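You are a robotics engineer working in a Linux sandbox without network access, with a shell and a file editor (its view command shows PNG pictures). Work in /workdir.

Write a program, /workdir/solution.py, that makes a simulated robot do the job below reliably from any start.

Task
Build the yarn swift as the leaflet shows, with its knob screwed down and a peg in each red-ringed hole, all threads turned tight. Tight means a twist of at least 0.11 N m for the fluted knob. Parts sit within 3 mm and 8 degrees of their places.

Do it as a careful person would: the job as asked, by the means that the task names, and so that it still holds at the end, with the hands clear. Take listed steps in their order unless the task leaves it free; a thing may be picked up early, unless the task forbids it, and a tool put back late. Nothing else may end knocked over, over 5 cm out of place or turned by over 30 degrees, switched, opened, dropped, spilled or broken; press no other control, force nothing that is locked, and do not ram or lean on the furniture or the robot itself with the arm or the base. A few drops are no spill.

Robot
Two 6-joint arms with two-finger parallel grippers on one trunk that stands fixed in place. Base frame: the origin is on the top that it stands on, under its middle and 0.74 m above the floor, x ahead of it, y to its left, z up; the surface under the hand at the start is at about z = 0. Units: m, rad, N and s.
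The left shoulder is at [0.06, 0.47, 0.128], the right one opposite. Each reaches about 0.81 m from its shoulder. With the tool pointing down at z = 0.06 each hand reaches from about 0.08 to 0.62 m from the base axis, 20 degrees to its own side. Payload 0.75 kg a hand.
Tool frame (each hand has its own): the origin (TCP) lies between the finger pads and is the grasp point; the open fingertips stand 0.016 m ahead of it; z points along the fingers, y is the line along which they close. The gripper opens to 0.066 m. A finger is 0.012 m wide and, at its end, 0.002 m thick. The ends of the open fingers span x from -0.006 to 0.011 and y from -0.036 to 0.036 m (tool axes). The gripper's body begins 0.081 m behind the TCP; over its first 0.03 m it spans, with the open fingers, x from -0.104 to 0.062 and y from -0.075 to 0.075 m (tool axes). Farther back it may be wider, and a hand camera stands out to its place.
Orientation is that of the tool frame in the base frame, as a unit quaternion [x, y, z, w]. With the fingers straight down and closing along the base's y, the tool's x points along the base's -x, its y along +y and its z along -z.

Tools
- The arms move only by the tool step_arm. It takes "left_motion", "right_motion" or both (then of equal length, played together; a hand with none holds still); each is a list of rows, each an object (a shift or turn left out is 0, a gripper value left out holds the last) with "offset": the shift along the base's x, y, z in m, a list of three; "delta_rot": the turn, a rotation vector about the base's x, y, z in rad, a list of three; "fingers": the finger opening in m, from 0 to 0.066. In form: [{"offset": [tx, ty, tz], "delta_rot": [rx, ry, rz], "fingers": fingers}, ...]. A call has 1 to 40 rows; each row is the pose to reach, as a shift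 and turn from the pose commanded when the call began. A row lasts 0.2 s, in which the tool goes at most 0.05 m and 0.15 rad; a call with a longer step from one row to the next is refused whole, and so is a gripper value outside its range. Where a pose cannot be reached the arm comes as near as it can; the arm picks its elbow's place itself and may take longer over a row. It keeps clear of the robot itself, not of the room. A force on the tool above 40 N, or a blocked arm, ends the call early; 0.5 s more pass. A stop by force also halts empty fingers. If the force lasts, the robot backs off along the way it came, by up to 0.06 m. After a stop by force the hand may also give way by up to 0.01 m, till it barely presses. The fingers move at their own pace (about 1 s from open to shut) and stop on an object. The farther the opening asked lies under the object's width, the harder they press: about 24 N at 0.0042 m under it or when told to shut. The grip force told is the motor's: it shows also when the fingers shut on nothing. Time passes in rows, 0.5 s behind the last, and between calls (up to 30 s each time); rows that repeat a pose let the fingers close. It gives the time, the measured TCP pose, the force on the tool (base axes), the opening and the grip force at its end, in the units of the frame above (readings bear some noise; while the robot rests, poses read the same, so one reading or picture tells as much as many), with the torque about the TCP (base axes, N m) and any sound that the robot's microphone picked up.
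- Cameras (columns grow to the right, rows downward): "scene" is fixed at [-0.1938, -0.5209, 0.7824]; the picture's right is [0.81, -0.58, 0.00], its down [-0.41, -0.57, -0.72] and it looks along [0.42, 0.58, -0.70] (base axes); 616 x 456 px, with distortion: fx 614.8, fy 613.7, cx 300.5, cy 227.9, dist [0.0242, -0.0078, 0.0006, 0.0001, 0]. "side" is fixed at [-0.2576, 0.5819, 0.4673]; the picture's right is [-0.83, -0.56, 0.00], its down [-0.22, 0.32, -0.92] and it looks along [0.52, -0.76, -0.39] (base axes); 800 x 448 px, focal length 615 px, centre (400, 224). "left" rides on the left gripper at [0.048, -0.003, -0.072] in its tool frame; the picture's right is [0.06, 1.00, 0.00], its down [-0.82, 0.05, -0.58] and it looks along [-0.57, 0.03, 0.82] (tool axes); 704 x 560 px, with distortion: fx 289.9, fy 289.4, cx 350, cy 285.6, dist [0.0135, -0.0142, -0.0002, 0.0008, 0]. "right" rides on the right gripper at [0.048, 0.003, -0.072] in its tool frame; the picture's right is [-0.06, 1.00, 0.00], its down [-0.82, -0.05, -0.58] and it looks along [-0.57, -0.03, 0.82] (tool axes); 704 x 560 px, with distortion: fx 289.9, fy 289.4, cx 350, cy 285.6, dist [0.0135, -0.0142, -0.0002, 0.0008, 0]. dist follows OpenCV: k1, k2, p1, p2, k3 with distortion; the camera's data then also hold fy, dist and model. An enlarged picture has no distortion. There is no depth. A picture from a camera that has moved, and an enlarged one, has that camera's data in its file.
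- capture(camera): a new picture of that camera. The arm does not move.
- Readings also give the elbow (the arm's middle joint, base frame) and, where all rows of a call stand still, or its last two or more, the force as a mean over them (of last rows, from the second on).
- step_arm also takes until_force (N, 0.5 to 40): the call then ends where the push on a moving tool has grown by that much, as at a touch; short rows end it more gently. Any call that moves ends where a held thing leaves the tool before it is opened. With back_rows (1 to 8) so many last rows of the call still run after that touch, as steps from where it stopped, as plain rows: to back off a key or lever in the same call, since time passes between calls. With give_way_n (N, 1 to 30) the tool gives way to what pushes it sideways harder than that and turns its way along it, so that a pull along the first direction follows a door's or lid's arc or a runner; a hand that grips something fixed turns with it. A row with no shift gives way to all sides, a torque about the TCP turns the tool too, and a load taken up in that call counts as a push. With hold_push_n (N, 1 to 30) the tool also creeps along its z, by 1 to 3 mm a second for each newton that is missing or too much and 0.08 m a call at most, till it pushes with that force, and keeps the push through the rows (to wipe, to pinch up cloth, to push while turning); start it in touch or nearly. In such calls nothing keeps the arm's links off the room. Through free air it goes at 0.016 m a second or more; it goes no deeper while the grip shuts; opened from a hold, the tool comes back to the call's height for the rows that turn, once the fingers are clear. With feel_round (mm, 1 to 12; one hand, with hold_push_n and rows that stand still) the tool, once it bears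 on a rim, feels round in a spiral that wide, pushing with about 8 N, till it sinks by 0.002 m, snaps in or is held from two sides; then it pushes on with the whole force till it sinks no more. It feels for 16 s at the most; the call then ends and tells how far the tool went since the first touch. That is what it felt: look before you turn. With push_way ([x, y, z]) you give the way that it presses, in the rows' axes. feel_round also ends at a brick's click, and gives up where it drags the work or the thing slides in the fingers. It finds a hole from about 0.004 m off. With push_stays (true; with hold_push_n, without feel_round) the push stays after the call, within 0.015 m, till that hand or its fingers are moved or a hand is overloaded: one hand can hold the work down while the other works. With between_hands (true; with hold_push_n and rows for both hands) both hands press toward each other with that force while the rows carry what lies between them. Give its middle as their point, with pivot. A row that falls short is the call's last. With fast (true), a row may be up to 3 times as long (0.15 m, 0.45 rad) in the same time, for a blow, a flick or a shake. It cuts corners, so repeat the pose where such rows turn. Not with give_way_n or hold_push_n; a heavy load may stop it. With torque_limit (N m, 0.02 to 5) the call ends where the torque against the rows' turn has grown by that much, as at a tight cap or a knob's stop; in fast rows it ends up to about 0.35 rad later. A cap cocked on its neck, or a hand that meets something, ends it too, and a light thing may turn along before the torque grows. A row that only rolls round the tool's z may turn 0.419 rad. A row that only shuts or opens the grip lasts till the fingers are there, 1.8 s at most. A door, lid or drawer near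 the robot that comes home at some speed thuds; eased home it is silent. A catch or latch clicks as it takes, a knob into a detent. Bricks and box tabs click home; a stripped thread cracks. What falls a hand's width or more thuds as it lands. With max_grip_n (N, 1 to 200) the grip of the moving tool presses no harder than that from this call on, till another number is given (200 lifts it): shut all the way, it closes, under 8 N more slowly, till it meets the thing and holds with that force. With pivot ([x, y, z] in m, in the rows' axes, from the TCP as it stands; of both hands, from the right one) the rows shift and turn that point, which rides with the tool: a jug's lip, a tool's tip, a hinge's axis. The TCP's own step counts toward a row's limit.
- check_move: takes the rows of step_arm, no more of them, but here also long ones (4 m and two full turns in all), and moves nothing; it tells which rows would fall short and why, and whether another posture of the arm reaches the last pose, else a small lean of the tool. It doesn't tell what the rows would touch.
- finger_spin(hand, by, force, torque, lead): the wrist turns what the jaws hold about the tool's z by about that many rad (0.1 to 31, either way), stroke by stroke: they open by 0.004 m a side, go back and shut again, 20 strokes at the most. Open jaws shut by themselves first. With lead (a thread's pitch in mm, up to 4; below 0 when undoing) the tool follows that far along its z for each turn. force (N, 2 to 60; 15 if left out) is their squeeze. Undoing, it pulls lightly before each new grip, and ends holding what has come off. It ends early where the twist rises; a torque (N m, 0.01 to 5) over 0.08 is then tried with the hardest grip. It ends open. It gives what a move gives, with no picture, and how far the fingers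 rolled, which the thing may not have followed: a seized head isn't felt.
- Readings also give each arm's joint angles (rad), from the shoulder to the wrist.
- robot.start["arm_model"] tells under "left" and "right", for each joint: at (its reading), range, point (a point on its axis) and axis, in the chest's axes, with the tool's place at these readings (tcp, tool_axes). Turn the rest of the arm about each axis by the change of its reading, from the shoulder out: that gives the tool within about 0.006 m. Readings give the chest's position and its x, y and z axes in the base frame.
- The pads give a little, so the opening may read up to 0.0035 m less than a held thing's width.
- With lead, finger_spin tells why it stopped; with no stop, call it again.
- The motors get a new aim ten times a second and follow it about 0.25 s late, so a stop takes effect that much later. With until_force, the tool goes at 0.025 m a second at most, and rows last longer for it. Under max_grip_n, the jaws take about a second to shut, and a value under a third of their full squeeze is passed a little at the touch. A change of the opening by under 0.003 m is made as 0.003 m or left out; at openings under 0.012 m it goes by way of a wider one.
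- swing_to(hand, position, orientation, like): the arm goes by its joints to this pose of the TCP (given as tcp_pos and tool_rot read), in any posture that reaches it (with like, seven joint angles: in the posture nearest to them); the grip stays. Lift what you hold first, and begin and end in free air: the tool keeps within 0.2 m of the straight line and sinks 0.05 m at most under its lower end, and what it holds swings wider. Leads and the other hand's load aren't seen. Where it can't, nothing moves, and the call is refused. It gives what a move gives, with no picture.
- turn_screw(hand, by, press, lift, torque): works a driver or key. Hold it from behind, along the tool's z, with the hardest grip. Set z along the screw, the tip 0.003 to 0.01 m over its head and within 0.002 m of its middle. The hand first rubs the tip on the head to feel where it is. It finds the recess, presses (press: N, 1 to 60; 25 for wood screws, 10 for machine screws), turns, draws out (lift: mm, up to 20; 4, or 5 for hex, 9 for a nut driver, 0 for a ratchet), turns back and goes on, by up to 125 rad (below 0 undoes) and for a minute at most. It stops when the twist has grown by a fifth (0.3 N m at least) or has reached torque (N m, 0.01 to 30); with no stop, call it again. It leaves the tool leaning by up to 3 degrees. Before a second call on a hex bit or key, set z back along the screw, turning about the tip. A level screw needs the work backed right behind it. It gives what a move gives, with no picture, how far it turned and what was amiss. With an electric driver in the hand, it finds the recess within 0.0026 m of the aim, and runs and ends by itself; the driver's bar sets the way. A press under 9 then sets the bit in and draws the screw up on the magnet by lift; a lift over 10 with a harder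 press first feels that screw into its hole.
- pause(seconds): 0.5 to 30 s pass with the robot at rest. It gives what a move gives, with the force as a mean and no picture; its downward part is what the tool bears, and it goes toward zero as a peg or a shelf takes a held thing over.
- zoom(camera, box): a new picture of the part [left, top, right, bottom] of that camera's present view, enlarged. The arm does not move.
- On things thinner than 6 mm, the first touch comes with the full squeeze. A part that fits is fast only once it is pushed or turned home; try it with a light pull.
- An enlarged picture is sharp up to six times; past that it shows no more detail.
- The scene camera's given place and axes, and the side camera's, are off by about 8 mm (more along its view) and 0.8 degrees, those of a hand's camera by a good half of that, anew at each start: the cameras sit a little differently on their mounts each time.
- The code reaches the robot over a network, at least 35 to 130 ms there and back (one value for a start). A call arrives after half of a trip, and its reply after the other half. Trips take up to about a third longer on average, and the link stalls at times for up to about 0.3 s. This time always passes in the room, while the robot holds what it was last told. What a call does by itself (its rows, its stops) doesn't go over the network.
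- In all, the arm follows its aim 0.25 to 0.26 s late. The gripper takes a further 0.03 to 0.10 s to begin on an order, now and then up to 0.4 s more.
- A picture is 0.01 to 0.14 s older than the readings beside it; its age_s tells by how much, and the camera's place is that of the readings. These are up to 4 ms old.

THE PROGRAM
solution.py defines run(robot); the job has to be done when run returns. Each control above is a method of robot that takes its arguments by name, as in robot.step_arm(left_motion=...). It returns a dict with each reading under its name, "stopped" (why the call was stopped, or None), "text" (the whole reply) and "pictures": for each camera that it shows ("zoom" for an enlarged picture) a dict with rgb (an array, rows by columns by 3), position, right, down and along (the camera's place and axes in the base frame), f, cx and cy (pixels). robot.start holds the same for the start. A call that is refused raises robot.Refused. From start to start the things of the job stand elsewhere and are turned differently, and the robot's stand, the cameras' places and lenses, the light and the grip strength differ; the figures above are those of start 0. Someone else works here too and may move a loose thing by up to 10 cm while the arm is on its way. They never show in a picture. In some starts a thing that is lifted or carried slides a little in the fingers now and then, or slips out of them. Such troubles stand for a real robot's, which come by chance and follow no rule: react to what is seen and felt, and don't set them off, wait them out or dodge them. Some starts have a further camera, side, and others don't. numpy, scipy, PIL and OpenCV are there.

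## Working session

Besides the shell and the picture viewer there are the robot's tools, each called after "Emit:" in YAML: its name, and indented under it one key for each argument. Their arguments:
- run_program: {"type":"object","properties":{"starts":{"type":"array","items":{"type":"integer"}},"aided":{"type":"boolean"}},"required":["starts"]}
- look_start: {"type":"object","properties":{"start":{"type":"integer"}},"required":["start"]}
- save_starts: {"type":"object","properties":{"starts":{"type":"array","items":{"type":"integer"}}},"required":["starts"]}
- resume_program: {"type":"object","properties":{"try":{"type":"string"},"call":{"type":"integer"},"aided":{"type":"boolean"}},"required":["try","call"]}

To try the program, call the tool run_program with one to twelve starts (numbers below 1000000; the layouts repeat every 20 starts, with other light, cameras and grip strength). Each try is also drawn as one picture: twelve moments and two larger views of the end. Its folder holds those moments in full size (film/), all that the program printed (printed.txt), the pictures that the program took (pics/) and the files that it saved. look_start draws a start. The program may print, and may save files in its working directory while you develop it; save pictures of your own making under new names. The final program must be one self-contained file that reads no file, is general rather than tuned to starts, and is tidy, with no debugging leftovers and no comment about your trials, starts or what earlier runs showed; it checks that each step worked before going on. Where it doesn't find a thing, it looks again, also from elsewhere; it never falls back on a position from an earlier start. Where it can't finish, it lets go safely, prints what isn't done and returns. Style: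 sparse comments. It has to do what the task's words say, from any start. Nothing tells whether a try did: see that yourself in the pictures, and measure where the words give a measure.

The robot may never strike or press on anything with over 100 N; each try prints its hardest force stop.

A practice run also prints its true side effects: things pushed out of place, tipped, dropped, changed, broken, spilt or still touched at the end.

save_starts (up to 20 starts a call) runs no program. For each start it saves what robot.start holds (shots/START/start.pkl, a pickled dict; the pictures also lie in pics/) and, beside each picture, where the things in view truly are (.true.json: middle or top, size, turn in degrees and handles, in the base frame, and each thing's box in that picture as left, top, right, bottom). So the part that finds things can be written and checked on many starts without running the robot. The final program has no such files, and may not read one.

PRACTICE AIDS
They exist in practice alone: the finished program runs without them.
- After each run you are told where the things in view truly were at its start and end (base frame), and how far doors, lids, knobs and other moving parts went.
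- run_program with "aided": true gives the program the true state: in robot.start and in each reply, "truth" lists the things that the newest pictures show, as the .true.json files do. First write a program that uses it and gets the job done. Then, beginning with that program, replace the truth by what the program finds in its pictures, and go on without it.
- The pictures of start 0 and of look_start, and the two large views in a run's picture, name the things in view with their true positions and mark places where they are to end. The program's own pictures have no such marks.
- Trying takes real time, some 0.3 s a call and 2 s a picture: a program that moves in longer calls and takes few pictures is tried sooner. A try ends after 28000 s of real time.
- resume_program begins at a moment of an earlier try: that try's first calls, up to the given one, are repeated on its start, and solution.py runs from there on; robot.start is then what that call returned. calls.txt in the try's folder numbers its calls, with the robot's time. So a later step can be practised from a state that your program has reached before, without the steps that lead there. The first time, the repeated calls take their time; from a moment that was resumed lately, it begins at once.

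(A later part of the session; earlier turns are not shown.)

```bash
cd /workdir && cat src/d_fit.py src/e_hand.py
```

```text
from c_parts import *


# ---------------------------------------------------------------- fitting shapes to pictures

def spread(shift, turn, axes=None, lever=(0, 0, 0)):
    """How far a pose may be off: mm and degrees along the given axes, turning about origin + lever."""
    R = np.eye(3) if axes is None else axes[:3, :3]
    S = np.zeros((6, 6))
    S[:3, :3] = R * (np.ones(3) * shift * MM)
    S[3:, 3:] = R * (np.ones(3) * turn * DEG)
    S[:3, 3:] = np.cross(lever, S[3:, 3:].T).T
    return S


class Item:
    """A shape in a fit. One that rides is fixed to the camera; one that is unseen only hides others."""

    def __init__(self, shape, T, loose=None, rides=False, unseen=False, parent=None):
        self.shape, self.T, self.rides, self.unseen, self.parent = shape, T, rides, unseen, parent
        self.loose = np.zeros((6, 6)) if loose is None else loose
        self.support, self.shown, self.off = 0.0, 0, np.zeros(6)

    @property
    def lineage(self):
        return [self] + (self.parent.lineage if self.parent else [])

    @property
    def found(self):
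        return self.support > 0.45 and self.shown > 25

    @property
    def missing(self):
        return self.support < 0.3 and self.shown > 40


class Fit:
    """Moves one camera and some items, each within its spread, onto the edges in that camera's pictures."""

    def __init__(self, pictures, items, camera_loose=None):
        self.pictures, self.items = pictures, items
        self.camera = pictures[0].pose
        self.camera_loose = np.zeros((6, 6)) if camera_loose is None else camera_loose
        self.state = np.zeros(6 + 6 * len(items))
        self.rng = np.random.default_rng(0)
        self.covariance = np.eye(len(self.state))

    def visible(self, picture, item, spacing):
        eye = apply(inv(item.T), self.camera[:3, 3])
        points, tangents, _ = item.shape.edges(eye, spacing * max(norm(eye), 0.08) / picture.f[0])
        points, tangents = apply(item.T, points), tangents @ item.T[:3, :3].T
        keep = picture.inside(picture.project(points))
        for other in self.items:
            if keep.any():
                back = inv(other.T)
                keep[keep] = ~other.shape.hides(apply(back, points[keep]), apply(back, self.camera[:3, 3]),
                                                -0.15 * MM if other is item else 0.3 * MM)
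        return points[keep], tangents[keep]

    def samples(self, picture, spacing, chosen=None):
        """Pixels, normals, groups (two an item: edges across and along it) and derivatives by the state."""
        picture.pose = self.camera
        parts = []
        for k, item in enumerate(self.items):
            if item.unseen or (chosen is not None and item not in chosen):
                continue
            P, tangents = self.visible(picture, item, spacing)
            local = apply(inv(self.camera), P)
            by_point = np.zeros((len(P), 2, 3))
            by_point[:, [0, 1], [0, 1]] = 1
            by_point[:, :, 2] = -local[:, :2] / local[:, 2:]
            by_point = (by_point * picture.f[:, None] / local[:, 2, None, None]) @ self.camera[:3, :3].T
            about = lambda T: np.concatenate([by_point, np.cross((P - T[:3, 3])[:, None], by_point)], axis=2)
            J = np.zeros((len(P), 2, len(self.state)))
            for mover in item.lineage:
                i = 6 + 6 * self.items.index(mover)
                J[:, :, i:i + 6] = about(mover.T) @ mover.loose
            if not item.rides:
                J[:, :, :6] = -about(self.camera) @ self.camera_loose
            t = np.einsum('nij,nj->ni', by_point, tangents)
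            normal = np.c_[-t[:, 1], t[:, 0]] / (np.linalg.norm(t, axis=1)[:, None] + 1e-9)
            parts.append((picture.pixels(local), normal, 2 * k + (np.abs(tangents @ item.T[:3, 0]) > 0.8), J))
        return [np.concatenate(column) for column in zip(*parts)]

    def advance(self, d):
        self.state += d
        camera = moved(self.camera, self.camera_loose @ d[:6])
        own = {item: moved(item.T, item.loose @ d[6 + 6 * k:12 + 6 * k]) @ inv(item.T)
               for k, item in enumerate(self.items)}
        for k, item in enumerate(self.items):
            for mover in item.lineage:
                item.T = own[mover] @ item.T
            if item.rides:
                item.T = camera @ inv(self.camera) @ item.T
            item.off = self.state[6 + 6 * k:12 + 6 * k]
        self.camera = camera
        for picture in self.pictures:
            picture.pose = camera

    def search(self, item=None, by=None, rounds=2):
        """Coarse search over one item's spread, or the camera's, judged by the edges of the items in by."""
        by = by or ([item] if item else [i for i in self.items if not i.rides])
        first = 6 + 6 * self.items.index(item) if item else 0
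        span = slice(first, first + 6)
        picture, limit = self.pictures[0], 60.0
        for _ in range(rounds):
            uv, normal, _, J = self.samples(picture, 5, by)
            if len(uv) < 10:
                return self
            pick = self.rng.permutation(len(uv))[:260]
            uv, normal, J = uv[pick], normal[pick], J[pick][:, :, span]
            way = direction_of(*normal.T)
            stiffness = np.einsum('nia,nib->ab', J, J) / len(uv)
            reach = min(limit, math.sqrt(np.linalg.eigvalsh(stiffness)[-1]) + 1e-3)
            best, scale = np.zeros((1, 6)), (1e3 if limit == 60.0 else reach)
            for blur in [b for b in (16, 8, 4, 2) if b <= max(reach / 2, 2)] + [1]:
                root = np.linalg.cholesky(np.linalg.inv(np.eye(6) / 1.4 + stiffness / scale ** 2))
                count = 5000 if len(best) == 1 else 2000
                tries = np.vstack([best, best[np.arange(count) % len(best)] + self.rng.normal(size=(count, 6)) @ root.T])
                maps = picture.edge_maps(blur)
                u, v = (np.clip((uv[:, i] + 0.5 + tries @ J[:, i].T) / 2, 0, maps.shape[2 - i] - 1).astype(np.int32)
                        for i in (0, 1))
                score = maps[way, v, u].mean(1) - 0.002 * ((tries + self.state[span]) ** 2).sum(1)
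                best, scale = tries[np.argsort(-score)[:40]], 0.7 * blur
            d = np.zeros(len(self.state))
            d[span] = best[0]
            self.advance(d)
            limit = 8.0
        return self

    def refine(self, steps=(2.5, 1.6, 1, 1)):
        for step in steps:
            rows = []
            for picture in self.pictures:
                uv, normal, group, J = self.samples(picture, 5)
                if len(uv):
                    rows.append((*picture.find_edges(uv, normal, step), group, np.einsum('ni,nia->na', normal, J)))
            if not rows:
                return self
            offset, strength, glare, group, J = (np.concatenate(column) for column in zip(*rows))
            d = np.zeros(len(self.state))
            for _ in range(6):
                weight = strength ** 2 / (1 + ((offset - J @ d) / (0.9 * step)) ** 2) ** 2 / step ** 2
                information = J.T @ (J * weight[:, None]) + np.eye(len(d))
                d = np.linalg.solve(information, J.T @ (weight * offset) - self.state)
            self.advance(d)
        self.covariance = np.linalg.inv(information)
        good = (strength > 0.4) & (np.abs(offset - J @ d) < 1.2 * step)
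        counts = np.where(glare & ~good, 0.3, 1.0)
        for k, item in enumerate(self.items):
            parts = [group == 2 * k, group == 2 * k + 1, group // 2 == k]
            if not item.unseen:
                item.shown = int(parts[2].sum())
                item.support = min((good[part].sum() / counts[part].sum() for part in parts
                                    if part.sum() >= min(20, item.shown) > 0), default=0.0)
        return self

    def camera_covariance(self):
        return self.camera_loose @ self.covariance[:6, :6] @ self.camera_loose.T
from d_fit import *

# ---------------------------------------------------------------- one arm

DOWN = np.diag([-1.0, 1.0, -1.0])
OPEN = 66 * MM
TIP = np.array([3, 0, 16]) * MM


class Trouble(Exception):
    """A step went wrong and has to be taken up again."""


def between(A, B, s, yaw=None):
    """The pose a share s of the way from A to B, turning by yaw about the vertical."""
    turn = B[:3, :3] @ A[:3, :3].T
    if yaw is None:
        yaw = math.atan2(turn[1, 0] - turn[0, 1], turn[0, 0] + turn[1, 1])
    lean = rotvec(rot(-EZ * yaw) @ turn)
    return pose(A[:3, 3] + s * (B[:3, 3] - A[:3, 3]), rot(EZ * yaw * s) @ rot(lean * s) @ A[:3, :3])


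def sweep(A, B, pace=25 * MM, yaw=None):
    """Poses from A to B, one for each row, easing in and out."""
    turn = 2 * norm(gap(between(A, B, 0.5, yaw), A)[3:])
    rows = int(1.3 * max(norm(B[:3, 3] - A[:3, 3]) / pace, turn / 0.1)) + 2
    shares = np.arange(1, rows + 1) / rows
    return [between(A, B, s - 0.3 * math.sin(2 * math.pi * s) / (2 * math.pi), yaw) for s in shares]


class Hand:
    """Poses are true poses of the tool: the readings, corrected by what the hand's camera has shown."""
    FRICTION = np.array([5.3, 8.5, 9.1, 2.4, 2.5, 6.5]) * 1e-3
    SAG = np.array([0, 34, 35, 50, 30, 0]) * 1e-3
    DOUBT = np.r_[[0.03] * 6, 0.018, 0.018, 0.003, 0.004, 0.004, 0.02]

    def __init__(self, robot, name):
        self.robot, self.name, self.side = robot, name, 1 if name == 'left' else -1
        self.chain = Chain(robot.start['arm_model'][name], np.array(robot.start['chest position']))
        self.offsets, self.covariance = np.zeros(12), np.diag(self.DOUBT ** 2)
        self.sightings, self.rest, self.rest_at = [], np.zeros(6), np.zeros(6)
        self.held, self.grip, self.was_stopped = None, None, True
        self.read(robot.start)
        self.command, self.drag, self.trim = self.reading, np.zeros(6), np.zeros(6)
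        self.aim = self.q
        picture = Picture(robot.start['pictures'][name])
        picture.pose = inv(self.reading) @ picture.given
        fingers = Item(fingers_shape(self.width), np.eye(4))
        self.mount = Fit([picture], [fingers], spread(4, 0.35)).search().refine().camera

    def read(self, reply):
        own = lambda key: reply[f'{self.name}_{key}']
        self.reading = pose(own('tcp_pos'), Rotation.from_quat(own('tool_rot')).as_matrix())
        self.q = self.chain.polish(self.reading, np.array(own('joint angles'))[Chain.JOINTS])
        self.width, self.twist = own('gripper_width'), own('torque')[2]
        return reply

    @property
    def pose(self):
        return self.true(self.q)

    def modelled(self, q):
        """The pose by the joint offsets and the stand's offset, and its derivative by these."""
        T, J = self.chain.jacobian(q + self.offsets[:6])
        T = pose(self.offsets[6:9], rot(self.offsets[9:])) @ T
        by_stand = np.eye(6)
        by_stand[:3, 3:] = np.cross(np.eye(3), T[:3, 3]).T
        return T, np.c_[J, by_stand]

    def nearby(self, q):
        return self.rest * math.exp(-0.5 * norm((q - self.rest_at) / [0.3, 0.4, 0.5, 1, 1, 2]) ** 2)

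    def true(self, q):
        return moved(self.modelled(q)[0], self.nearby(q))

    def solve(self, T):
        """The joint readings at which the tool truly has this pose, or None."""
        stand = inv(pose(self.offsets[6:9], rot(self.offsets[9:])))
        q = self.chain.inverse(stand @ T)
        if q is None:
            return None
        q = self.chain.polish(stand @ moved(T, -self.nearby(q - self.offsets[:6])), q) - self.offsets[:6]
        low, high = self.chain.limits.T
        if q[2] < self.chain.straight + 0.14 or np.any(q < low + 0.05) or np.any(q > high - 0.05):
            return None
        return q

    def learn(self, T, covariance):
        """Takes in that the tool was seen at T."""
        self.sightings = self.sightings[-24:] + [(self.q, T, covariance)]
        self.refit()

    def refit(self):
        for _ in range(2):
            information = np.diag(self.DOUBT ** -2.0)
            pull = -information @ self.offsets
            for q, seen, unsure in self.sightings:
                model, H = self.modelled(q)
                weight = np.linalg.inv(unsure + H[:, :6] @ H[:, :6].T * 0.004 ** 2 + np.diag([1e-6] * 3 + [1e-5] * 3))
                information += H.T @ weight @ H
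                pull += H.T @ weight @ gap(seen, model)
            self.covariance = np.linalg.inv(information)
            self.offsets = self.offsets + self.covariance @ pull
        for q, seen, _ in self.sightings[-1:]:
            self.rest, self.rest_at = gap(seen, self.modelled(q)[0]), q

    def camera_spread(self):
        T, H = self.modelled(self.q)
        tool = H @ self.covariance @ H.T + np.diag([2 * MM] * 3 + [0.4 * DEG] * 3) ** 2
        lever = np.eye(6)
        lever[:3, 3:] = np.cross(np.eye(3), T[:3, :3] @ self.mount[:3, 3]).T
        return lever @ np.linalg.cholesky(tool)

    def picture(self):
        picture = Picture(self.robot.capture(camera=self.name)['pictures'][self.name])
        picture.pose = self.pose @ self.mount
        return picture

    def fingers(self):
        return Item(fingers_shape(self.width), self.pose, rides=True, unseen=True)

    def sag(self, q):
        T, points, axes = self.chain.frames(q)
        return self.SAG * np.cross(axes, np.array([points[4]] * 3 + [T[:3, 3]] * 3) - points)[:, 2]

    def lead(self, q):
        """The pose to command so that the soft joints come to q."""
        self.drag = np.clip(self.drag + (q - self.aim) / 0.002, -1, 1)
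        self.aim = q
        return self.chain.forward(q + self.sag(q) + self.FRICTION * self.drag + self.trim)

    def play(self, commands, **options):
        fingers = {'fingers': options.pop('fingers')} if 'fingers' in options else {}
        for first in range(0, len(commands), 40):
            part = commands[first:first + 40]
            rows = [{'offset': d[:3].tolist(), 'delta_rot': d[3:].tolist(), **fingers}
                    for d in (gap(T, self.command) for T in part)]
            reply = self.read(self.robot.step_arm(**{self.name + '_motion': rows}, **options))
            if reply['stopped']:
                self.aim, self.drag, self.trim = self.q, np.zeros(6), np.zeros(6)
                self.command, self.was_stopped = self.lead(self.q), True
                raise Trouble(reply['stopped'])
            self.command = part[-1]

    def follow(self, poses, **options):
        joints = [self.solve(T) for T in poses]
        if any(q is None for q in joints):
            raise Trouble('out of reach')
        self.play([self.lead(q) for q in joints + joints[-1:]], **options)

    @property
    def aimed(self):
        return self.true(self.aim)

    def go(self, T, pace=20 * MM, **options):
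        self.follow(sweep(self.aimed, T, pace), **options)

    def swing(self, T):
        """Goes to a pose in the readings' terms; the command is then known exactly."""
        q = self.chain.inverse(T)
        self.read(self.robot.swing_to(hand=self.name, position=T[:3, 3].tolist(), like=np.insert(q, 2, 0).tolist(),
                                      orientation=Rotation.from_matrix(T[:3, :3]).as_quat().tolist()))
        self.command, self.aim, self.drag, self.trim = T, self.q, np.zeros(6), np.zeros(6)
        self.was_stopped = False

    @property
    def rolled(self):
        return self.aim[5] * self.chain.sense

    @property
    def grips(self):
        return abs(self.width - self.held.width + 1.5 * MM) < 4 * MM

    def roll(self, angle, drop=0.0, step=0.13, **options):
        """Turns the wrist clockwise, as seen from behind, while the tool sinks by drop."""
        start, d = self.aim, np.linalg.solve(self.chain.jacobian(self.aim)[1], np.r_[0, 0, -drop, 0, 0, 0])
        d[5], rows = angle * self.chain.sense, int(abs(angle) / step) + 1
        self.play([self.lead(start + d * min(k / rows, 1)) for k in range(1, rows + 2)], **options)

    def set_fingers(self, opening, **options):
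        self.play([self.command] * 2, fingers=opening, **options)
```

```bash
cd /workdir && cat src/f_bench.py src/g_plan.py
```

```text
from e_hand import *

# ---------------------------------------------------------------- what stands where

LEAFLET = Shape().hull([(x, y, z) for x, z in ((173, 0), (330, 270), (400, 270), (400, 0)) for y in (-290, 290)])
LEAFLET.box((350, -900, 0), (500, 900, 900), False)
STAND = Shape().lathe([(48, 0), (48, 85)]).box((-400, -30, 0), (25, 30, 700), False)
STAND.box((-60, 375, 0), (155, 565, 25), False).box((-60, -565, 0), (155, -375, 25), False)
STAND.box((0, 410, 0), (120, 530, 170), False).box((0, -530, 0), (120, -410, 170), False)
TABLE = Shape().box((-900, -900, -100), (900, 900, 0), False)
SLAB, BLOCKS = Shape().box((-165, -260, 0), (165, 260, 9), False), Shape()
BLOCKS.solids = BOARD.solids[1:]


class Thing:
    """A part of the kit. Once it is built in, it sits on another one."""

    def __init__(self, name, shape, height, width, tint):
        """width: where it is gripped; tint: the ranges of green/red and blue/green."""
        self.name, self.shape, self.height, self.width = name, shape, height, width * MM
        self.tint = np.array(tint)
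        self.T, self.lost, self.on, self.hand = None, True, None, None

    def tinted(self, rgb):
        ratios = (rgb[..., 1:] + 1) / (rgb[..., :2] + 1)
        return np.all((ratios > self.tint[:, 0]) & (ratios < self.tint[:, 1]), axis=-1)

    @property
    def known(self):
        return not self.lost and (self.on is None or self.on.known)

    @property
    def lying(self):
        return tilt_of(self.T) > 50 * DEG

    @property
    def is_bar(self):
        return self.shape in (BROWN, PALE)

    @property
    def slack(self):
        """How high over its place it may seem to be when it is home."""
        return (6 if self.shape in (PEG, KNOB) else 2.5) * MM

    def rides_on(self, other):
        return self is other or self.on is not None and self.on.rides_on(other)

    def play(self, wide=False):
        """How far it may be from where it was last seen."""
        k = 4 if wide else 1
        if self.hand:
            tool = self.hand.pose
            return spread((2.5 * k, 0.6, 2 * k), (1.5, 3 * k, 1.5 * k), tool, apply(tool, TIP) - self.T[:3, 3])
        if self.shape is BOARD:
            return None
        if self.on and self.is_bar:
            return spread((0.3, 0.3, 0.5), (0.7, 0.7, 2 * k if self.shape is BROWN else 0.5))
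        if self.on:
            return spread((0.3, 0.3, 0.7 * k), (0.7, 0.7, 0))
        if self.is_bar:
            return spread((2 * k, 2 * k, 0.7 * k), (2 * k, 0.3 * k, k), rot(EZ * yaw_of(self.T)))
        if tilt_of(self.T) > 6 * DEG:
            return spread((2 * k, 2 * k, 0.7 * k), 1.5 * k, lever=self.T[:3, 2] * self.height / 2)
        if self.shape is PEG:
            return spread((0.8 * k, 0.8 * k, 0.1), (1, 1, 0))
        return spread((2 * k, 2 * k, 0.1), 0)


class Bench:
    def __init__(self, robot):
        self.robot = robot
        self.hands = [Hand(robot, 'left'), Hand(robot, 'right')]
        self.board = Thing('board', BOARD, FELT_Z, 330, ((1.03, 1.7), (0.6, 0.96)))
        self.base = Thing('base', BASE, SPINDLE_TOP, 8, ((0.5, 0.92), (0.55, 1.0)))
        self.washer = Thing('washer', WASHER, WASHER_HEIGHT, 30, ((0.55, 1.0), (0.1, 0.6)))
        self.brown = Thing('brown bar', BROWN, BAR_HEIGHT, 26, ((0.45, 0.745), (0.5, 0.92)))
        self.pale = Thing('pale bar', PALE, BAR_HEIGHT, 26, ((0.7, 1.03), (0.6, 0.98)))
        self.knob = Thing('knob', KNOB, KNOB_HEIGHT, 35, ((0.5, 0.9), (0.6, 0.97)))
        self.pegs = [Thing('peg', PEG, PEG_HEIGHT, 14, ((0.62, 1.08), (0.55, 1.1))) for _ in range(4)]
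        self.things = [self.board, self.base, self.brown, self.pale, self.washer, self.knob] + self.pegs
        self.picture, self.fit, self.anchored = None, None, False

    @property
    def mounted(self):
        return [bar for bar in (self.brown, self.pale) if bar.on]

    def on_spindle(self, height, yaw=0.0):
        return flat_pose(self.base.T[:3, 3] + EZ * height, yaw)

    @staticmethod
    def hole(bar, along):
        return flat_pose(apply(bar.T, [along, 0, BAR_HEIGHT - STUB]))

    def put(self, thing, T):
        """Notes a new pose for the thing and for all that sits on it."""
        for other in self.things:
            if other is not thing and other.rides_on(thing):
                other.T = T @ inv(thing.T) @ other.T
        thing.T = T

    @contextmanager
    def supposing(self, thing, T):
        was = [other.T for other in self.things]
        self.put(thing, T)
        try:
            yield
        finally:
            for other, old in zip(self.things, was):
                other.T = old

    def lose(self, thing):
        """A built-in part that has gone from its place tells that the cross has turned, or the base has moved."""
        if thing is self.washer and self.mounted:
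            thing = self.base
        if thing.is_bar and thing.on:
            thing = self.brown
        thing.lost = True
        if thing is self.base and self.mounted:
            self.brown.lost = True

    def recentre(self):
        """Shifts the map so that the robot stands at its origin, as both hands have found it."""
        offset = np.mean([hand.offsets[6:] for hand in self.hands], axis=0) * [1, 1, 0, 0, 0, 1]
        back = inv(moved(np.eye(4), offset))
        for thing in self.things:
            if thing.T is not None:
                thing.T = back @ thing.T
        for hand in self.hands:
            hand.offsets[6:] -= offset
            hand.sightings = [(q, back @ T, covariance) for q, T, covariance in hand.sightings]
            hand.refit()

    def items(self, hand=None):
        items = {thing: Item(thing.shape, thing.T, thing.play(), rides=thing.hand is not None)
                 for thing in self.things if thing.known and thing.hand in (None, hand)}
        for thing, item in items.items():
            item.parent = items.get(thing.on)
        return items

    @staticmethod
    def in_fingers(hand, picture, loose):
        """Fits the held part: it is where it was, unless the picture clearly shows it elsewhere."""
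        stays, slid = (Item(hand.held.shape, hand.pose @ hand.grip, play, rides=True) for play in (hand.held.play(), loose))
        Fit([picture], [stays, hand.fingers()]).refine((1.3, 1, 1))
        Fit([picture], [slid, hand.fingers()]).search(slid).refine()
        item = slid if slid.support > stays.support + 0.08 else stays
        if item.found:
            hand.grip = inv(hand.pose) @ item.T
        item.T, item.loose, item.unseen = hand.pose @ hand.grip, np.zeros((6, 6)), True
        return item

    def look(self, hand, focus=None, loose=None, picture=None):
        """Fits the hand's picture: corrects the hand's pose, its hold and the things in view."""
        self.picture = picture = picture or hand.picture()
        picture.pose = hand.pose @ hand.mount
        if hand.held:
            hand.held.T = hand.pose @ hand.grip
        items = self.items(hand)
        if loose is not None:
            items[focus].loose = loose
        if hand.held:
            items[hand.held] = self.in_fingers(hand, picture, items[hand.held].loose)
        fit = Fit([picture], [*items.values(), hand.fingers()], hand.camera_spread())
        fit.search(by=[item for thing, item in items.items() if not thing.hand and (loose is None or thing is not focus)])
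        if focus and not focus.hand:
            fit.search(items[focus])
        fit.refine()
        self.anchored = sum(item.support * item.shown for item in items.values() if item.found and not item.rides) > 50
        if self.anchored:
            tool, lever = fit.camera @ inv(hand.mount), np.eye(6)
            lever[:3, 3:] = np.cross(np.eye(3), tool[:3, 3] - fit.camera[:3, 3]).T
            hand.learn(tool, lever @ fit.camera_covariance() @ lever.T)
            for thing, item in items.items():
                if item.found and not thing.hand:
                    self.put(thing, item.T)
        if hand.held:
            hand.held.T = hand.pose @ hand.grip
        self.fit = fit
        return items

    def obstacles(self, *but):
        found = [(thing.shape, inv(thing.T)) for thing in self.things[1:]
                 if thing.known and not thing.hand and thing not in but]
        return found + [(BLOCKS, inv(self.board.T)), (LEAFLET, inv(self.board.T)), (STAND, np.eye(4))]

    def ground(self):
        return [(SLAB, inv(self.board.T)), (TABLE, np.eye(4))]

    def spin(self, angle):
        """The turn about the spindle."""
        return self.base.T @ flat_pose((0, 0, 0), angle) @ inv(self.base.T)
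from f_bench import *

# ---------------------------------------------------------------- planning grasps and ways


def lattice(low, high, step=12):
    axes = [np.linspace(a, b, int(math.ceil((b - a) / step)) + 1) for a, b in zip(low, high)]
    return np.stack(np.meshgrid(*axes), -1).reshape(-1, 3) * MM


BODY = np.vstack([lattice((-24, -78, -75), (24, 78, -75)), lattice((-24, -78, -102), (24, 78, -102), 26),
                  lattice((30, -11, -88), (66, 11, -66)), lattice((-118, -28, -110), (-30, 28, -110), 15),
                  lattice((-118, -28, -148), (-118, 28, -148), 28), lattice((-40, -40, -230), (40, 40, -130), 50)])
FINGER = np.vstack([lattice((x0, y0, z), (x1, y1, z)) for x0, x1, y0, y1, z in (
    (-3, 9, 0, 2, 16), (-6, 11, 0, 7, 5), (-11, 13, 1, 13, -8), (-18, 17, 4, 20, -24), (-29, 28, 4, 26, -42),
    (-24, 24, 5, 28, -60))])
HULLS = {BASE: np.array([heading(k * 15 * DEG) * 70 * MM for k in range(24)]),
         WASHER: lattice((-12, -12, 0), (12, 12, 0)), KNOB: lattice((-14, -14, 0), (14, 14, 0), 14),
         PEG: np.vstack([lattice((0, 0, 0), (0, 0, 0)), lattice((-7, -7, 14), (7, 7, 100), 15)]),
         BROWN: lattice((-175, -13, 0), (175, 13, 16), 16), PALE: lattice((-175, -13, 0), (175, 13, 16), 16)}
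ON_ITS_SIDE = pose((-PEG_HEIGHT / 2, 0, 9 * MM), rot(EY * math.pi / 2))
ON_EDGE = pose((0, BAR_HEIGHT / 2, 13 * MM), rot(EX * math.pi / 2))


def hand_points(opening):
    finger = FINGER + EY * opening / 2
    return np.vstack([BODY, finger, finger * [1, -1, 1]])


def clearance(points, obstacles):
    return min(shape.distance(apply(back, points)).min() for shape, back in obstacles)


def grips(thing, upright=False):
    """Poses of the tool in the part's frame, each with a cost."""
    depth = {BASE: 39.0, WASHER: 1.0, KNOB: 5.0, PEG: 68.0}.get(thing.shape, 3.0) * MM
    if upright:
        yield pose([1.2 * MM, 0, depth + TIP[2]], DOWN), 0.0
        return
    if thing.lying:
        for tilt, height in product((-40, -45, 50, -50, 55, -55, 60, 75, -75, 90, -90, 110, -110), (68, 55, 80)):
            R = rot(-EY * tilt * DEG) @ DOWN
            yield pose(np.array([2.5 * np.sign(tilt), 0, height]) * MM - R @ TIP, R), min((tilt / 40) ** 2, 3) + (height != 68)
        return
    pad = min(thing.height - depth, 20 * MM) / 2
    shifts = {BROWN: (-27, -18, -9, 0, 9, 18, 27), PALE: (-38, -29, 29, 38)}.get(thing.shape, (0,))
    for tilt in (0, 10, 20, -10, -20) + (30, 40, -30) * (not thing.is_bar):
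        R = rot(-EY * tilt * DEG) @ DOWN
        tip = depth + 5 * MM * abs(math.sin(tilt * DEG))
        for shift in shifts:
            p = np.array([shift * MM + (depth + pad - tip) * math.tan(tilt * DEG) * 0.7, 0, tip])
            yield pose(p - R @ TIP, R), (tilt / 25) ** 2 * (1 if tilt > 0 else 1.5) + (shift / 40) ** 2 + (abs(shift) < 20) * thing.is_bar


Plan = namedtuple('Plan', 'cost hand grip start')
NO_PLAN = Plan(math.inf, None, None, None)


class Planner:
    """A goal is a pair: a function that gives the part's pose from what is known by now, and a cost."""

    def __init__(self, bench):
        self.bench = bench

    @staticmethod
    def opening(thing):
        return thing.width + (24 if thing.shape is PEG else 18) * MM

    @staticmethod
    def strain(hand, T, rise):
        """How awkward it is to reach this pose, and as much higher; inf if the arm cannot."""
        stretch = hand.chain.stretch(shifted(T, EZ * rise))
        if stretch > 0.592 or T[2, 2] > -0.35:
            return math.inf
        low, high = hand.solve(T), hand.solve(shifted(T, EZ * rise))
        if low is None or high is None or abs(low[5]) > 2.8:
            return math.inf
        return (max(stretch - 0.55, 0) / 0.025) ** 2 + (low[5] / 2.5) ** 2 + (T[2, 1] / 0.15) ** 2

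    def crowding(self, T, opening, obstacles, rise):
        points = apply(T, hand_points(opening))
        if clearance(points, self.bench.ground()) < 0.3 * MM:
            return math.inf
        free = clearance(np.vstack([points, points + EZ * rise / 2]), obstacles)
        return math.inf if free < -0.5 * MM else (max(16 * MM - free, 0) / (6 * MM)) ** 2 + 20 * max(4 - free / MM, 0)

    def room(self, *poses):
        """How clear of all that is not part of the swift a bar is at these poses."""
        own = [thing for thing in self.bench.things if thing.is_bar or thing.rides_on(self.bench.base)]
        return clearance(np.vstack([apply(T, HULLS[BROWN]) for T in poses]), self.bench.obstacles(*own))

    def cramping(self, *poses):
        free = self.room(*poses)
        return math.inf if free < 0 else (max(14 * MM - free, 0) / (4 * MM)) ** 2

    def best(self, hand, poses, opening, obstacles, rise):
        """The cheapest of these (tool pose, cost) pairs, as (cost, number)."""
        ranked = sorted((self.strain(hand, T, rise) + cost, k) for k, (T, cost) in enumerate(poses))
        best = (math.inf, None)
        for cost, k in ranked:
            if cost >= best[0]:
                break
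            best = min(best, (cost + self.crowding(poses[k][0], opening, obstacles, rise), k), key=lambda b: b[0])
        return best

    @staticmethod
    def alike(thing):
        """Turns about the part's own z that leave it as it is."""
        count = 2 if thing.is_bar else 24
        return [flat_pose((0, 0, 0), 2 * math.pi * k / count) for k in range(count)]

    def landing(self, hand, thing, grip, goals, rise):
        """The cheapest goal for a part held this way, turned to suit the arm: (cost, goal function)."""
        goals = [(goal, cost + (self.cramping(goal()) if thing.is_bar else 0)) for goal, cost in goals]
        ways = list(product(goals, self.alike(thing)))
        poses = [(goal() @ turn @ grip, cost) for (goal, cost), turn in ways]
        cost, k = self.best(hand, poses, thing.width + 10 * MM, self.bench.obstacles(thing), rise)
        return cost, lambda: ways[k][0][0]() @ ways[k][1]

    def transfer(self, thing, goals, rise, upright=False):
        """The best way to take the part so that it can be brought to one of the goals."""
        obstacles, opening = self.bench.obstacles(thing), self.opening(thing)
        starts = [thing.T @ turn for turn in self.alike(thing)]
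        best = NO_PLAN
        for (grip, cost), hand in product(sorted(grips(thing, upright), key=lambda pair: pair[1]), self.bench.hands):
            if cost >= best.cost:
                break
            take, k = self.best(hand, [(T @ grip, 0) for T in starts], opening, obstacles, 50 * MM)
            if cost + take < best.cost:
                plan = Plan(cost + take + self.landing(hand, thing, grip, goals, rise)[0], hand, grip, starts[k])
                best = plan if plan.cost < best.cost else best
        return best

    def headroom(self, thing, bars):
        """How clear of these bars the part stays when it is lifted straight up."""
        points = apply(thing.T, HULLS[thing.shape])
        column = np.vstack([points + EZ * z for z in np.arange(20, 80, 8) * MM])
        return clearance(column, [(bar.shape, inv(bar.T)) for bar in bars] + [(STAND, np.eye(4))])

    def free_spots(self, thing):
        """Goals where the part can be put down: bare felt or table, and for a peg the empty holders."""
        board, obstacles, spots = self.bench.board.T, self.bench.obstacles(thing), []
        attitude, yaws = np.eye(4), (90, 0, 30, -30) if thing.is_bar else (0,)
        if thing.shape is PEG:
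            holders = [board @ pose(p) for p in HOLDERS]
            spots = [(lambda T=T: T, 0) for T in holders if clearance(apply(T, [EZ * 0.06]), obstacles) > 0]
            attitude, yaws = ON_ITS_SIDE, (130, 180, 230) * thing.lying
        for x, y, yaw in product(np.arange(-243, 140, 27), np.arange(-378, 380, 27), yaws):
            local = flat_pose((x * MM, y * MM, 0), yaw * DEG) @ attitude
            beyond = (np.abs(apply(local, HULLS[thing.shape])[:, :2]) - BOARD_REACH).max(1)
            on_felt = beyond.max() < (25 if thing.is_bar else -12) * MM
            T = board @ shifted(local, EZ * FELT_Z * on_felt)
            points = apply(T, HULLS[thing.shape])
            if on_felt or beyond.min() > 20 * MM and points[:, 0].min() > 0 and np.abs(points[:, 1]).max() < 0.45:
                free = clearance(np.vstack([points + EZ * z * MM for z in (8, 50, 70)]), obstacles)
                if free > 14 * MM:
                    spots.append((lambda T=T: T, (max(45 * MM - free, 0) / 0.015) ** 2 + 2 * (not on_felt)))
        return spots

    def relay(self, thing, goals, rise, upright):
        """A free spot that the part can be moved to, and from there to a goal: (cost, plan, spot)."""
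        middle = (thing.T[:3, 3] + 2 * goals[0][0]()[:3, 3]) / 3
        spots = sorted(self.free_spots(thing), key=lambda spot: spot[1] + (norm(spot[0]()[:3, 3] - middle) / 0.08) ** 2)
        best, tried = (math.inf, NO_PLAN, None), []
        for spot in spots:
            if len(tried) >= (8 if best[0] < 18 else 60):
                break
            if any(norm(gap(spot[0](), T) * [1, 1, 1, 0, 0, 0.07]) < (20 + len(tried)) * MM for T in tried):
                continue
            tried.append(spot[0]())
            with self.bench.supposing(thing, spot[0]()):
                onward = self.transfer(thing, goals, rise, upright).cost
            if onward < best[0]:
                plan = self.transfer(thing, [spot], 30 * MM)
                best = min(best, (onward + plan.cost, plan, spot), key=lambda b: b[0])
        return best

    def turning(self, bars, angle):
        """How best to lead the mounted bars round between loose fingers: (cost, hand, tool poses)."""
        bench, best = self.bench, (math.inf, None, None)
        shares = np.linspace(0, 1, int(abs(angle) / (3 * DEG)) + 2)
        rooms = [self.room(*(bench.spin(angle * s) @ bar.T for bar in bars)) for s in shares]
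        if min(rooms) < min(rooms[0] - MM, 6 * MM):
            return best
        for tilt, bar, radius, flip, hand in product((0, 20, -20, 35), bars, (-90, 90, -155, 155), (0, math.pi), bench.hands):
            R = rot(-EY * tilt * DEG) @ DOWN
            T = bar.T @ flat_pose((radius * MM, 0, 0), flip) @ pose(EZ * 4 * MM - R @ TIP, R)
            poses = [bench.spin(angle * s) @ T for s in shares]
            cost = (tilt / 25) ** 2 + max(self.strain(hand, P, 50 * MM) for P in poses[::4] + poses[-1:])
            if cost < best[0] and abs(hand.solve(poses[0])[5] - hand.solve(poses[-1])[5]) < abs(angle) + 1.5:
                for s in (0, 0.5, 1):
                    with bench.supposing(bench.brown, bench.spin(angle * s) @ bench.brown.T):
                        cost += self.crowding(bench.spin(angle * s) @ T, 44 * MM, bench.obstacles(bar), 40 * MM)
                best = min(best, (cost, hand, poses), key=lambda b: b[0])
        return best

    def route(self, hand, goal, opening=0.0):
        """Tool poses that lead clear of everything to the goal, if need be after a step out from under something."""
        start, points = hand.aimed, hand_points(max(hand.width, opening))
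        if hand.solve(goal) is None:
            raise Trouble('out of reach')
        if hand.held:
            points = np.vstack([points, apply(hand.grip, HULLS[hand.held.shape])])
        obstacles = self.bench.obstacles() + self.bench.ground()
        free = lambda T: clearance(apply(T, points), obstacles)
        for step in [np.zeros(3)] + [heading(k * 45 * DEG) * far * MM for far in (30, 60) for k in range(8)]:
            out = sweep(start, shifted(start, step), 10 * MM) if step.any() else []
            if all(hand.solve(T) is not None and free(T) > min(free(start) - MM, 4 * MM) for T in out):
                way = self.arch(hand, shifted(start, step), goal, free)
                if way:
                    return out + way
        raise Trouble('no free way')

    def arch(self, hand, start, goal, free):
        """The way up, across and down; None if there is none."""
        grip, q0, q1 = hand.grip if hand.held else np.eye(4), hand.solve(start), hand.solve(goal)
        q0 = hand.aim if q0 is None else q0
        turn = goal[:3, :3] @ start[:3, :3].T
        by_joints = (q1[0] - q0[0]) * hand.chain.axes[0, 2] + (q1[5] - q0[5]) * (hand.chain.frames(q0)[2][5, 2])
        yaw = by_joints + wrap(math.atan2(turn[1, 0] - turn[0, 1], turn[0, 0] + turn[1, 1]) - by_joints)
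        aside = np.cross(EZ, unit(goal[:3, 3] - start[:3, 3]))
        ways = product(np.arange(min(start[2, 3], goal[2, 3]), 0.27, 0.015), (0, -0.05, 0.05, -0.11, 0.11))
        best = (4 * MM, None)
        for height, bend in sorted(ways, key=lambda way: way[0] + 0.7 * abs(way[1])):
            A, B = (self.raised(hand, T, height) for T in (start, goal))
            if min(free(A), free(B)) <= best[0]:
                continue
            across = [A] + [T @ inv(grip) for T in sweep(A @ grip, B @ grip, 18 * MM if bend else 25 * MM, yaw)]
            across = [shifted(T, aside * bend * math.sin(math.pi * k / (len(across) - 1)) ** 2) for k, T in enumerate(across)]
            margin = min(map(free, across))
            if margin <= best[0] or any(norm(gap(a, b)[:3]) > 45 * MM for a, b in zip(across, across[1:])):
                continue
            joints = [hand.solve(T) for T in across]
            if any(q is None for q in joints) or np.abs(np.diff(joints, axis=0)).max() > 0.5:
                continue
            if all(min(map(free, sweep(end, top, 8 * MM))) > min(free(end) - 3 * MM, MM) for end, top in ((start, A), (goal, B))):
                up, down = (sweep(a, b, 20 * MM) if norm(gap(a, b)) > MM else [] for a, b in ((start, A), (B, goal)))
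                best = (margin, up + across + [B] + down)
                if margin > 14 * MM:
                    break
        return best[1]

    @staticmethod
    def raised(hand, T, height):
        """T lifted to this height, and drawn toward the shoulder as far as the arm's reach demands."""
        if T[2, 3] >= height:
            return T
        T = shifted(T, EZ * (height - T[2, 3]))
        reach = apply(T, hand.chain.wrist) - hand.chain.shoulder
        excess = norm(reach[:2]) - math.sqrt(0.59 ** 2 - reach[2] ** 2)
        return shifted(T, -unit(reach * [1, 1, 0]) * max(excess, 0))
```

```bash
cd /workdir && cat src/h_work.py; cat dev/build.py dev/stub.py
```

```text
from g_plan import *

# ---------------------------------------------------------------- handling one part


def squared(thing, T):
    """The part's pose in the tool's frame once the pads have closed on it."""
    across = T[:3, 1] * np.sign(T[1, 1]) if thing.is_bar else unit(EY - T[1, 2] * T[:3, 2])
    T = pose(TIP, rot_between(across, EY)) @ pose(-TIP) @ T
    return shifted(T, -EY * T[1, 3])


class Worker:
    def __init__(self, robot):
        self.robot, self.bench = robot, Bench(robot)
        self.planner = Planner(self.bench)

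    def note(self, *words):
        pass

    @staticmethod
    def parked(hand):
        return pose([0.28, 0.52 * hand.side, 0.23], DOWN)

    def travel(self, hand, T, **options):
        for other in self.bench.hands:
            if other is not hand:
                self.park(other)
        self.move(hand, T, **options)

    def move(self, hand, T, **options):
        if hand.was_stopped:
            hand.swing(hand.lead(hand.aim))
        hand.trim = np.zeros(6)
        hand.follow(self.planner.route(hand, T, options.get('fingers', 0.0)), **options)

    def is_parked(self, hand):
        return norm(hand.reading[:3, 3] - self.parked(hand)[:3, 3]) < 0.03

    def park(self, hand):
        if not self.is_parked(hand):
            self.move(hand, hand.true(hand.chain.inverse(self.parked(hand))))
            hand.swing(self.parked(hand))

    def withdraw(self, hand, distance=45 * MM):
        """Backs out along the fingers, or up with a part."""
        T = hand.aimed
        way = -T[:3, 2] if not hand.held else EZ if hand.held.lying else hand.held.T[:3, 2]
        for d in np.arange(distance, 0, -5 * MM):
            back = shifted(T, way * d)
            if hand.solve(back) is not None:
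                return hand.go(back, 10 * MM)

    def confirm(self, hand, thing):
        """Looks, and makes sure that the thing, and what the hand holds, are about where they were."""
        bench, before = self.bench, thing.T
        items = bench.look(hand, thing)
        doubts = [other for other, item in items.items() if item.missing and bench.anchored and other is not bench.board or
                  other in (thing, hand.held) and not item.found and item.shown > 25]
        for doubtful in doubts:
            if not items[doubtful].found:
                items = bench.look(hand, doubtful, doubtful.play(wide=True), bench.picture)
            if not items[doubtful].found and items[doubtful].shown > 25:
                if not doubtful.hand:
                    bench.lose(doubtful)
                raise Trouble(f'the {doubtful.name} is not where it was')
        return norm(thing.T[:3, 3] - before[:3, 3])

    def settle(self, hand, T, point, tolerance, tries=8):
        """Hops until the point, given in the tool's frame, rests over its place for T."""
        goal, up = hand.solve(T), hand.solve(shifted(T, EZ * 8 * MM))
        if goal is None or up is None:
            raise Trouble('out of reach')
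        up = goal + np.where(up >= goal, 1, -1) * np.maximum(np.abs(up - goal), 0.012)
        for k in range(tries):
            error = apply(hand.pose, point) - apply(T, point)
            if norm(error[:2]) < tolerance * (1 + 0.1 * k) and abs(error[2]) < 2 * MM:
                return
            if k:
                hand.trim += 0.5 * (goal - hand.q)
            rise = [hand.aim + (up - hand.aim) * s for s in (0.6, 1)]
            hand.play([hand.lead(q) for q in rise + [up + (goal - up) * s for s in (0.35, 0.65, 0.9, 1, 1)]])

    def straddle(self, hand, thing, grip, opening):
        """Brings the open fingers down round the thing, to the tool pose grip in its frame."""
        target = lambda: thing.T @ grip
        points = apply(thing.T, np.vstack([HULLS[thing.shape], EZ * thing.height]))
        tip = apply(target(), TIP)
        over = points[np.linalg.norm((points - tip)[:, :2], axis=1) < 50 * MM, 2].max() + 10 * MM - tip[2]
        self.travel(hand, self.planner.raised(hand, target(), target()[2, 3] + over + 25 * MM), fingers=opening)
        if self.confirm(hand, thing) > 12 * MM:
            raise Trouble(f'the {thing.name} has been moved')
        hand.go(shifted(target(), EZ * over))
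        self.confirm(hand, thing)
        self.settle(hand, shifted(target(), EZ * over), TIP, MM)
        hand.go(target(), 6 * MM)
        for _ in range(3):
            high = hand.pose[2, 3] - target()[2, 3]
            if high > 0.8 * MM:
                hand.go(shifted(hand.aimed, -EZ * min(high, 3 * MM)), 2 * MM)

    def take(self, thing, plan):
        hand, turn = plan.hand, inv(thing.T) @ plan.start
        self.note('take', thing, plan)
        self.straddle(hand, thing, turn @ plan.grip, self.planner.opening(thing))
        self.grasp(hand, thing, thing.T @ turn)
        self.withdraw(hand, 25 * MM)
        self.confirm(hand, thing)

    @staticmethod
    def grasp(hand, thing, T):
        hand.set_fingers(0.0)
        hand.held, hand.grip, thing.hand, thing.on = thing, squared(thing, inv(hand.pose) @ T), hand, None
        thing.T = hand.pose @ hand.grip
        if not hand.grips:
            raise Trouble(f'the fingers have missed the {thing.name}')

    def carry(self, hand, goals, height):
        """Carries the held part to this height over the handiest goal, which it returns."""
        cost, goal = self.planner.landing(hand, hand.held, inv(hand.grip), goals, height + 5 * MM)
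        if cost == math.inf:
            raise Trouble(f'the {hand.held.name} cannot be put in place as it is held')
        self.travel(hand, shifted(goal(), EZ * height) @ inv(hand.grip))
        return goal

    def miss(self, hand, goal):
        return hand.held.T[:3, 3] - goal[:3, 3]

    def hover(self, hand, goal, mate):
        """Brings the held part to rest at goal(), judged by the camera."""
        for _ in range(3):
            T = goal() @ inv(hand.grip)
            if norm(gap(T, hand.aimed)) > 12 * MM:
                hand.go(T, 8 * MM)
            self.settle(hand, T, hand.grip[:3, 3], 0.55 * MM)
            self.confirm(hand, mate)
            miss = self.miss(hand, goal())
            if norm(miss[:2]) < 0.8 * MM and abs(miss[2]) < 2.5 * MM:
                return

    def sink(self, hand, goal, height):
        """Lowers the held part to this height over its place; tells how high it is then."""
        hand.go(shifted(hand.aimed, -EZ * (self.miss(hand, goal())[2] - height)), 3.5 * MM)
        self.bench.look(hand)
        self.note('sink', self.miss(hand, goal()))
        return self.miss(hand, goal())[2]

    def enter(self, hand, goal, mouth, mate):
        """Sets the part on its mate, which it meets at the height mouth over its place, till it goes in."""
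        spots = lattice((-3, -3, 0), (3, 3, 0), 0.3)
        near = lambda offsets: np.exp(-(np.linalg.norm(offsets[..., :2], axis=-1) / MM) ** 4)
        belief = (1 + (spots ** 2).sum(1) / (1.6 * MM) ** 2) ** -3
        for _ in range(20):
            aside = spots[np.argmax(near(spots[:, None] - spots) @ belief)]
            self.hover(hand, lambda: shifted(goal(), aside + EZ * (mouth + 3 * MM)), mate)
            height = self.sink(hand, goal, mouth - 3 * MM)
            if mouth - 2.2 * MM < height < mouth - 0.6 * MM:
                height = self.sink(hand, goal, height - 2.5 * MM)
            if height < mouth - 2.2 * MM:
                return
            belief *= 1 - 0.8 * near(spots - self.miss(hand, goal()))
            hand.go(shifted(hand.aimed, EZ * 7 * MM))
        raise Trouble(f'the {hand.held.name} does not go in')

    def lower(self, hand, goal, height):
        """Lowers the part in short steps, down to this height or till it stalls; tells how high it is then."""
        now = self.miss(hand, goal())[2]
        while now > height + 1.5 * MM:
            step = min(now - height, 12 * MM if now - height > 15 * MM else 5 * MM)
            before, now = now, self.sink(hand, goal, now - step)
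            if before - now < 0.4 * step:
                break
        return now

    def let_go(self, hand, slack):
        thing = hand.held
        thing.T = hand.pose @ hand.grip
        hand.set_fingers(min(thing.width + slack, OPEN))
        hand.held = thing.hand = None

    def put_down(self, hand, spots=None):
        thing = hand.held
        goal = self.carry(hand, spots or self.planner.free_spots(thing), 28 * MM)
        self.bench.look(hand)
        if thing.shape is PEG and not thing.lying:
            self.enter(hand, goal, STUB, thing)
        self.lower(hand, goal, -MM)
        self.let_go(hand, 14 * MM)
        thing.T = pose([*thing.T[:2, 3], goal()[2, 3]], rot_between(thing.T[:3, 2], goal()[:3, 2]) @ thing.T[:3, :3])
        self.withdraw(hand)

    def tip_over(self, bar):
        """Lays a bar that stands on its edge flat, by a push against the top of its upper face."""
        poses = []
        for along, flip, tilt in product((0, 50, -50, 100, -100), (0, math.pi), (0, 20, -20)):
            R = rot(EZ * (yaw_of(bar.T) + flip)) @ rot(-EY * tilt * DEG) @ DOWN
            tip = apply(bar.T, [along * MM, 0, BAR_HEIGHT / 2]) + EZ * 5 * MM
            poses.append((pose(tip - R @ TIP, R), (tilt / 25) ** 2 + (along / 60) ** 2))
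        obstacles = self.bench.obstacles(bar)
        (cost, k), hand = min(((self.planner.best(hand, poses, OPEN, obstacles, 50 * MM), hand) for hand in self.bench.hands),
                              key=lambda way: way[0][0])
        if cost == math.inf:
            raise Trouble(f'the {bar.name} is out of reach')
        self.straddle(hand, bar, inv(bar.T) @ poses[k][0], 42 * MM)
        hand.go(shifted(hand.aimed, -unit(bar.T[:3, 2] * [1, 1, 0]) * 45 * MM), 5 * MM)
        self.withdraw(hand)
        bar.lost = True

    def set_down_here(self, hand):
        """Lowers the part where it is, till it stalls, and lets go."""
        below = flat_pose([*hand.held.T[:2, 3], 0])
        self.lower(hand, lambda: below, 0.0)
        self.let_go(hand, 14 * MM)
        self.withdraw(hand)
"""Concatenates src/*.py into one file."""
import glob,re,sys
parts=[]
for f in sorted(glob.glob('/workdir/src/*.py')):
    s=open(f).read()
    s=re.sub(r'^from [a-j]_\w+ import \*\n+','',s)
    s=s.replace("    def note(self, *words):\n        pass\n\n","")
    s=''.join(l for l in s.splitlines(True) if not l.strip().startswith('self.note('))
    parts.append(s.strip('\n'))
head='''"""Builds the yarn swift: washer, brown bar, pale bar, knob, four pegs.

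Shapes of the parts are fitted to the edges in the pictures. Each picture of a hand's camera corrects the map, the
true pose of that hand and the place of the part in its fingers.
"""
'''
open(sys.argv[1] if sys.argv[1:] else '/workdir/solution.py','w').write(head+'\n\n\n'.join(parts)+'\n')
import sys; sys.path[:0]=['/workdir/src','/workdir/dev']
from harness import *
def run(robot): main(robot)
```

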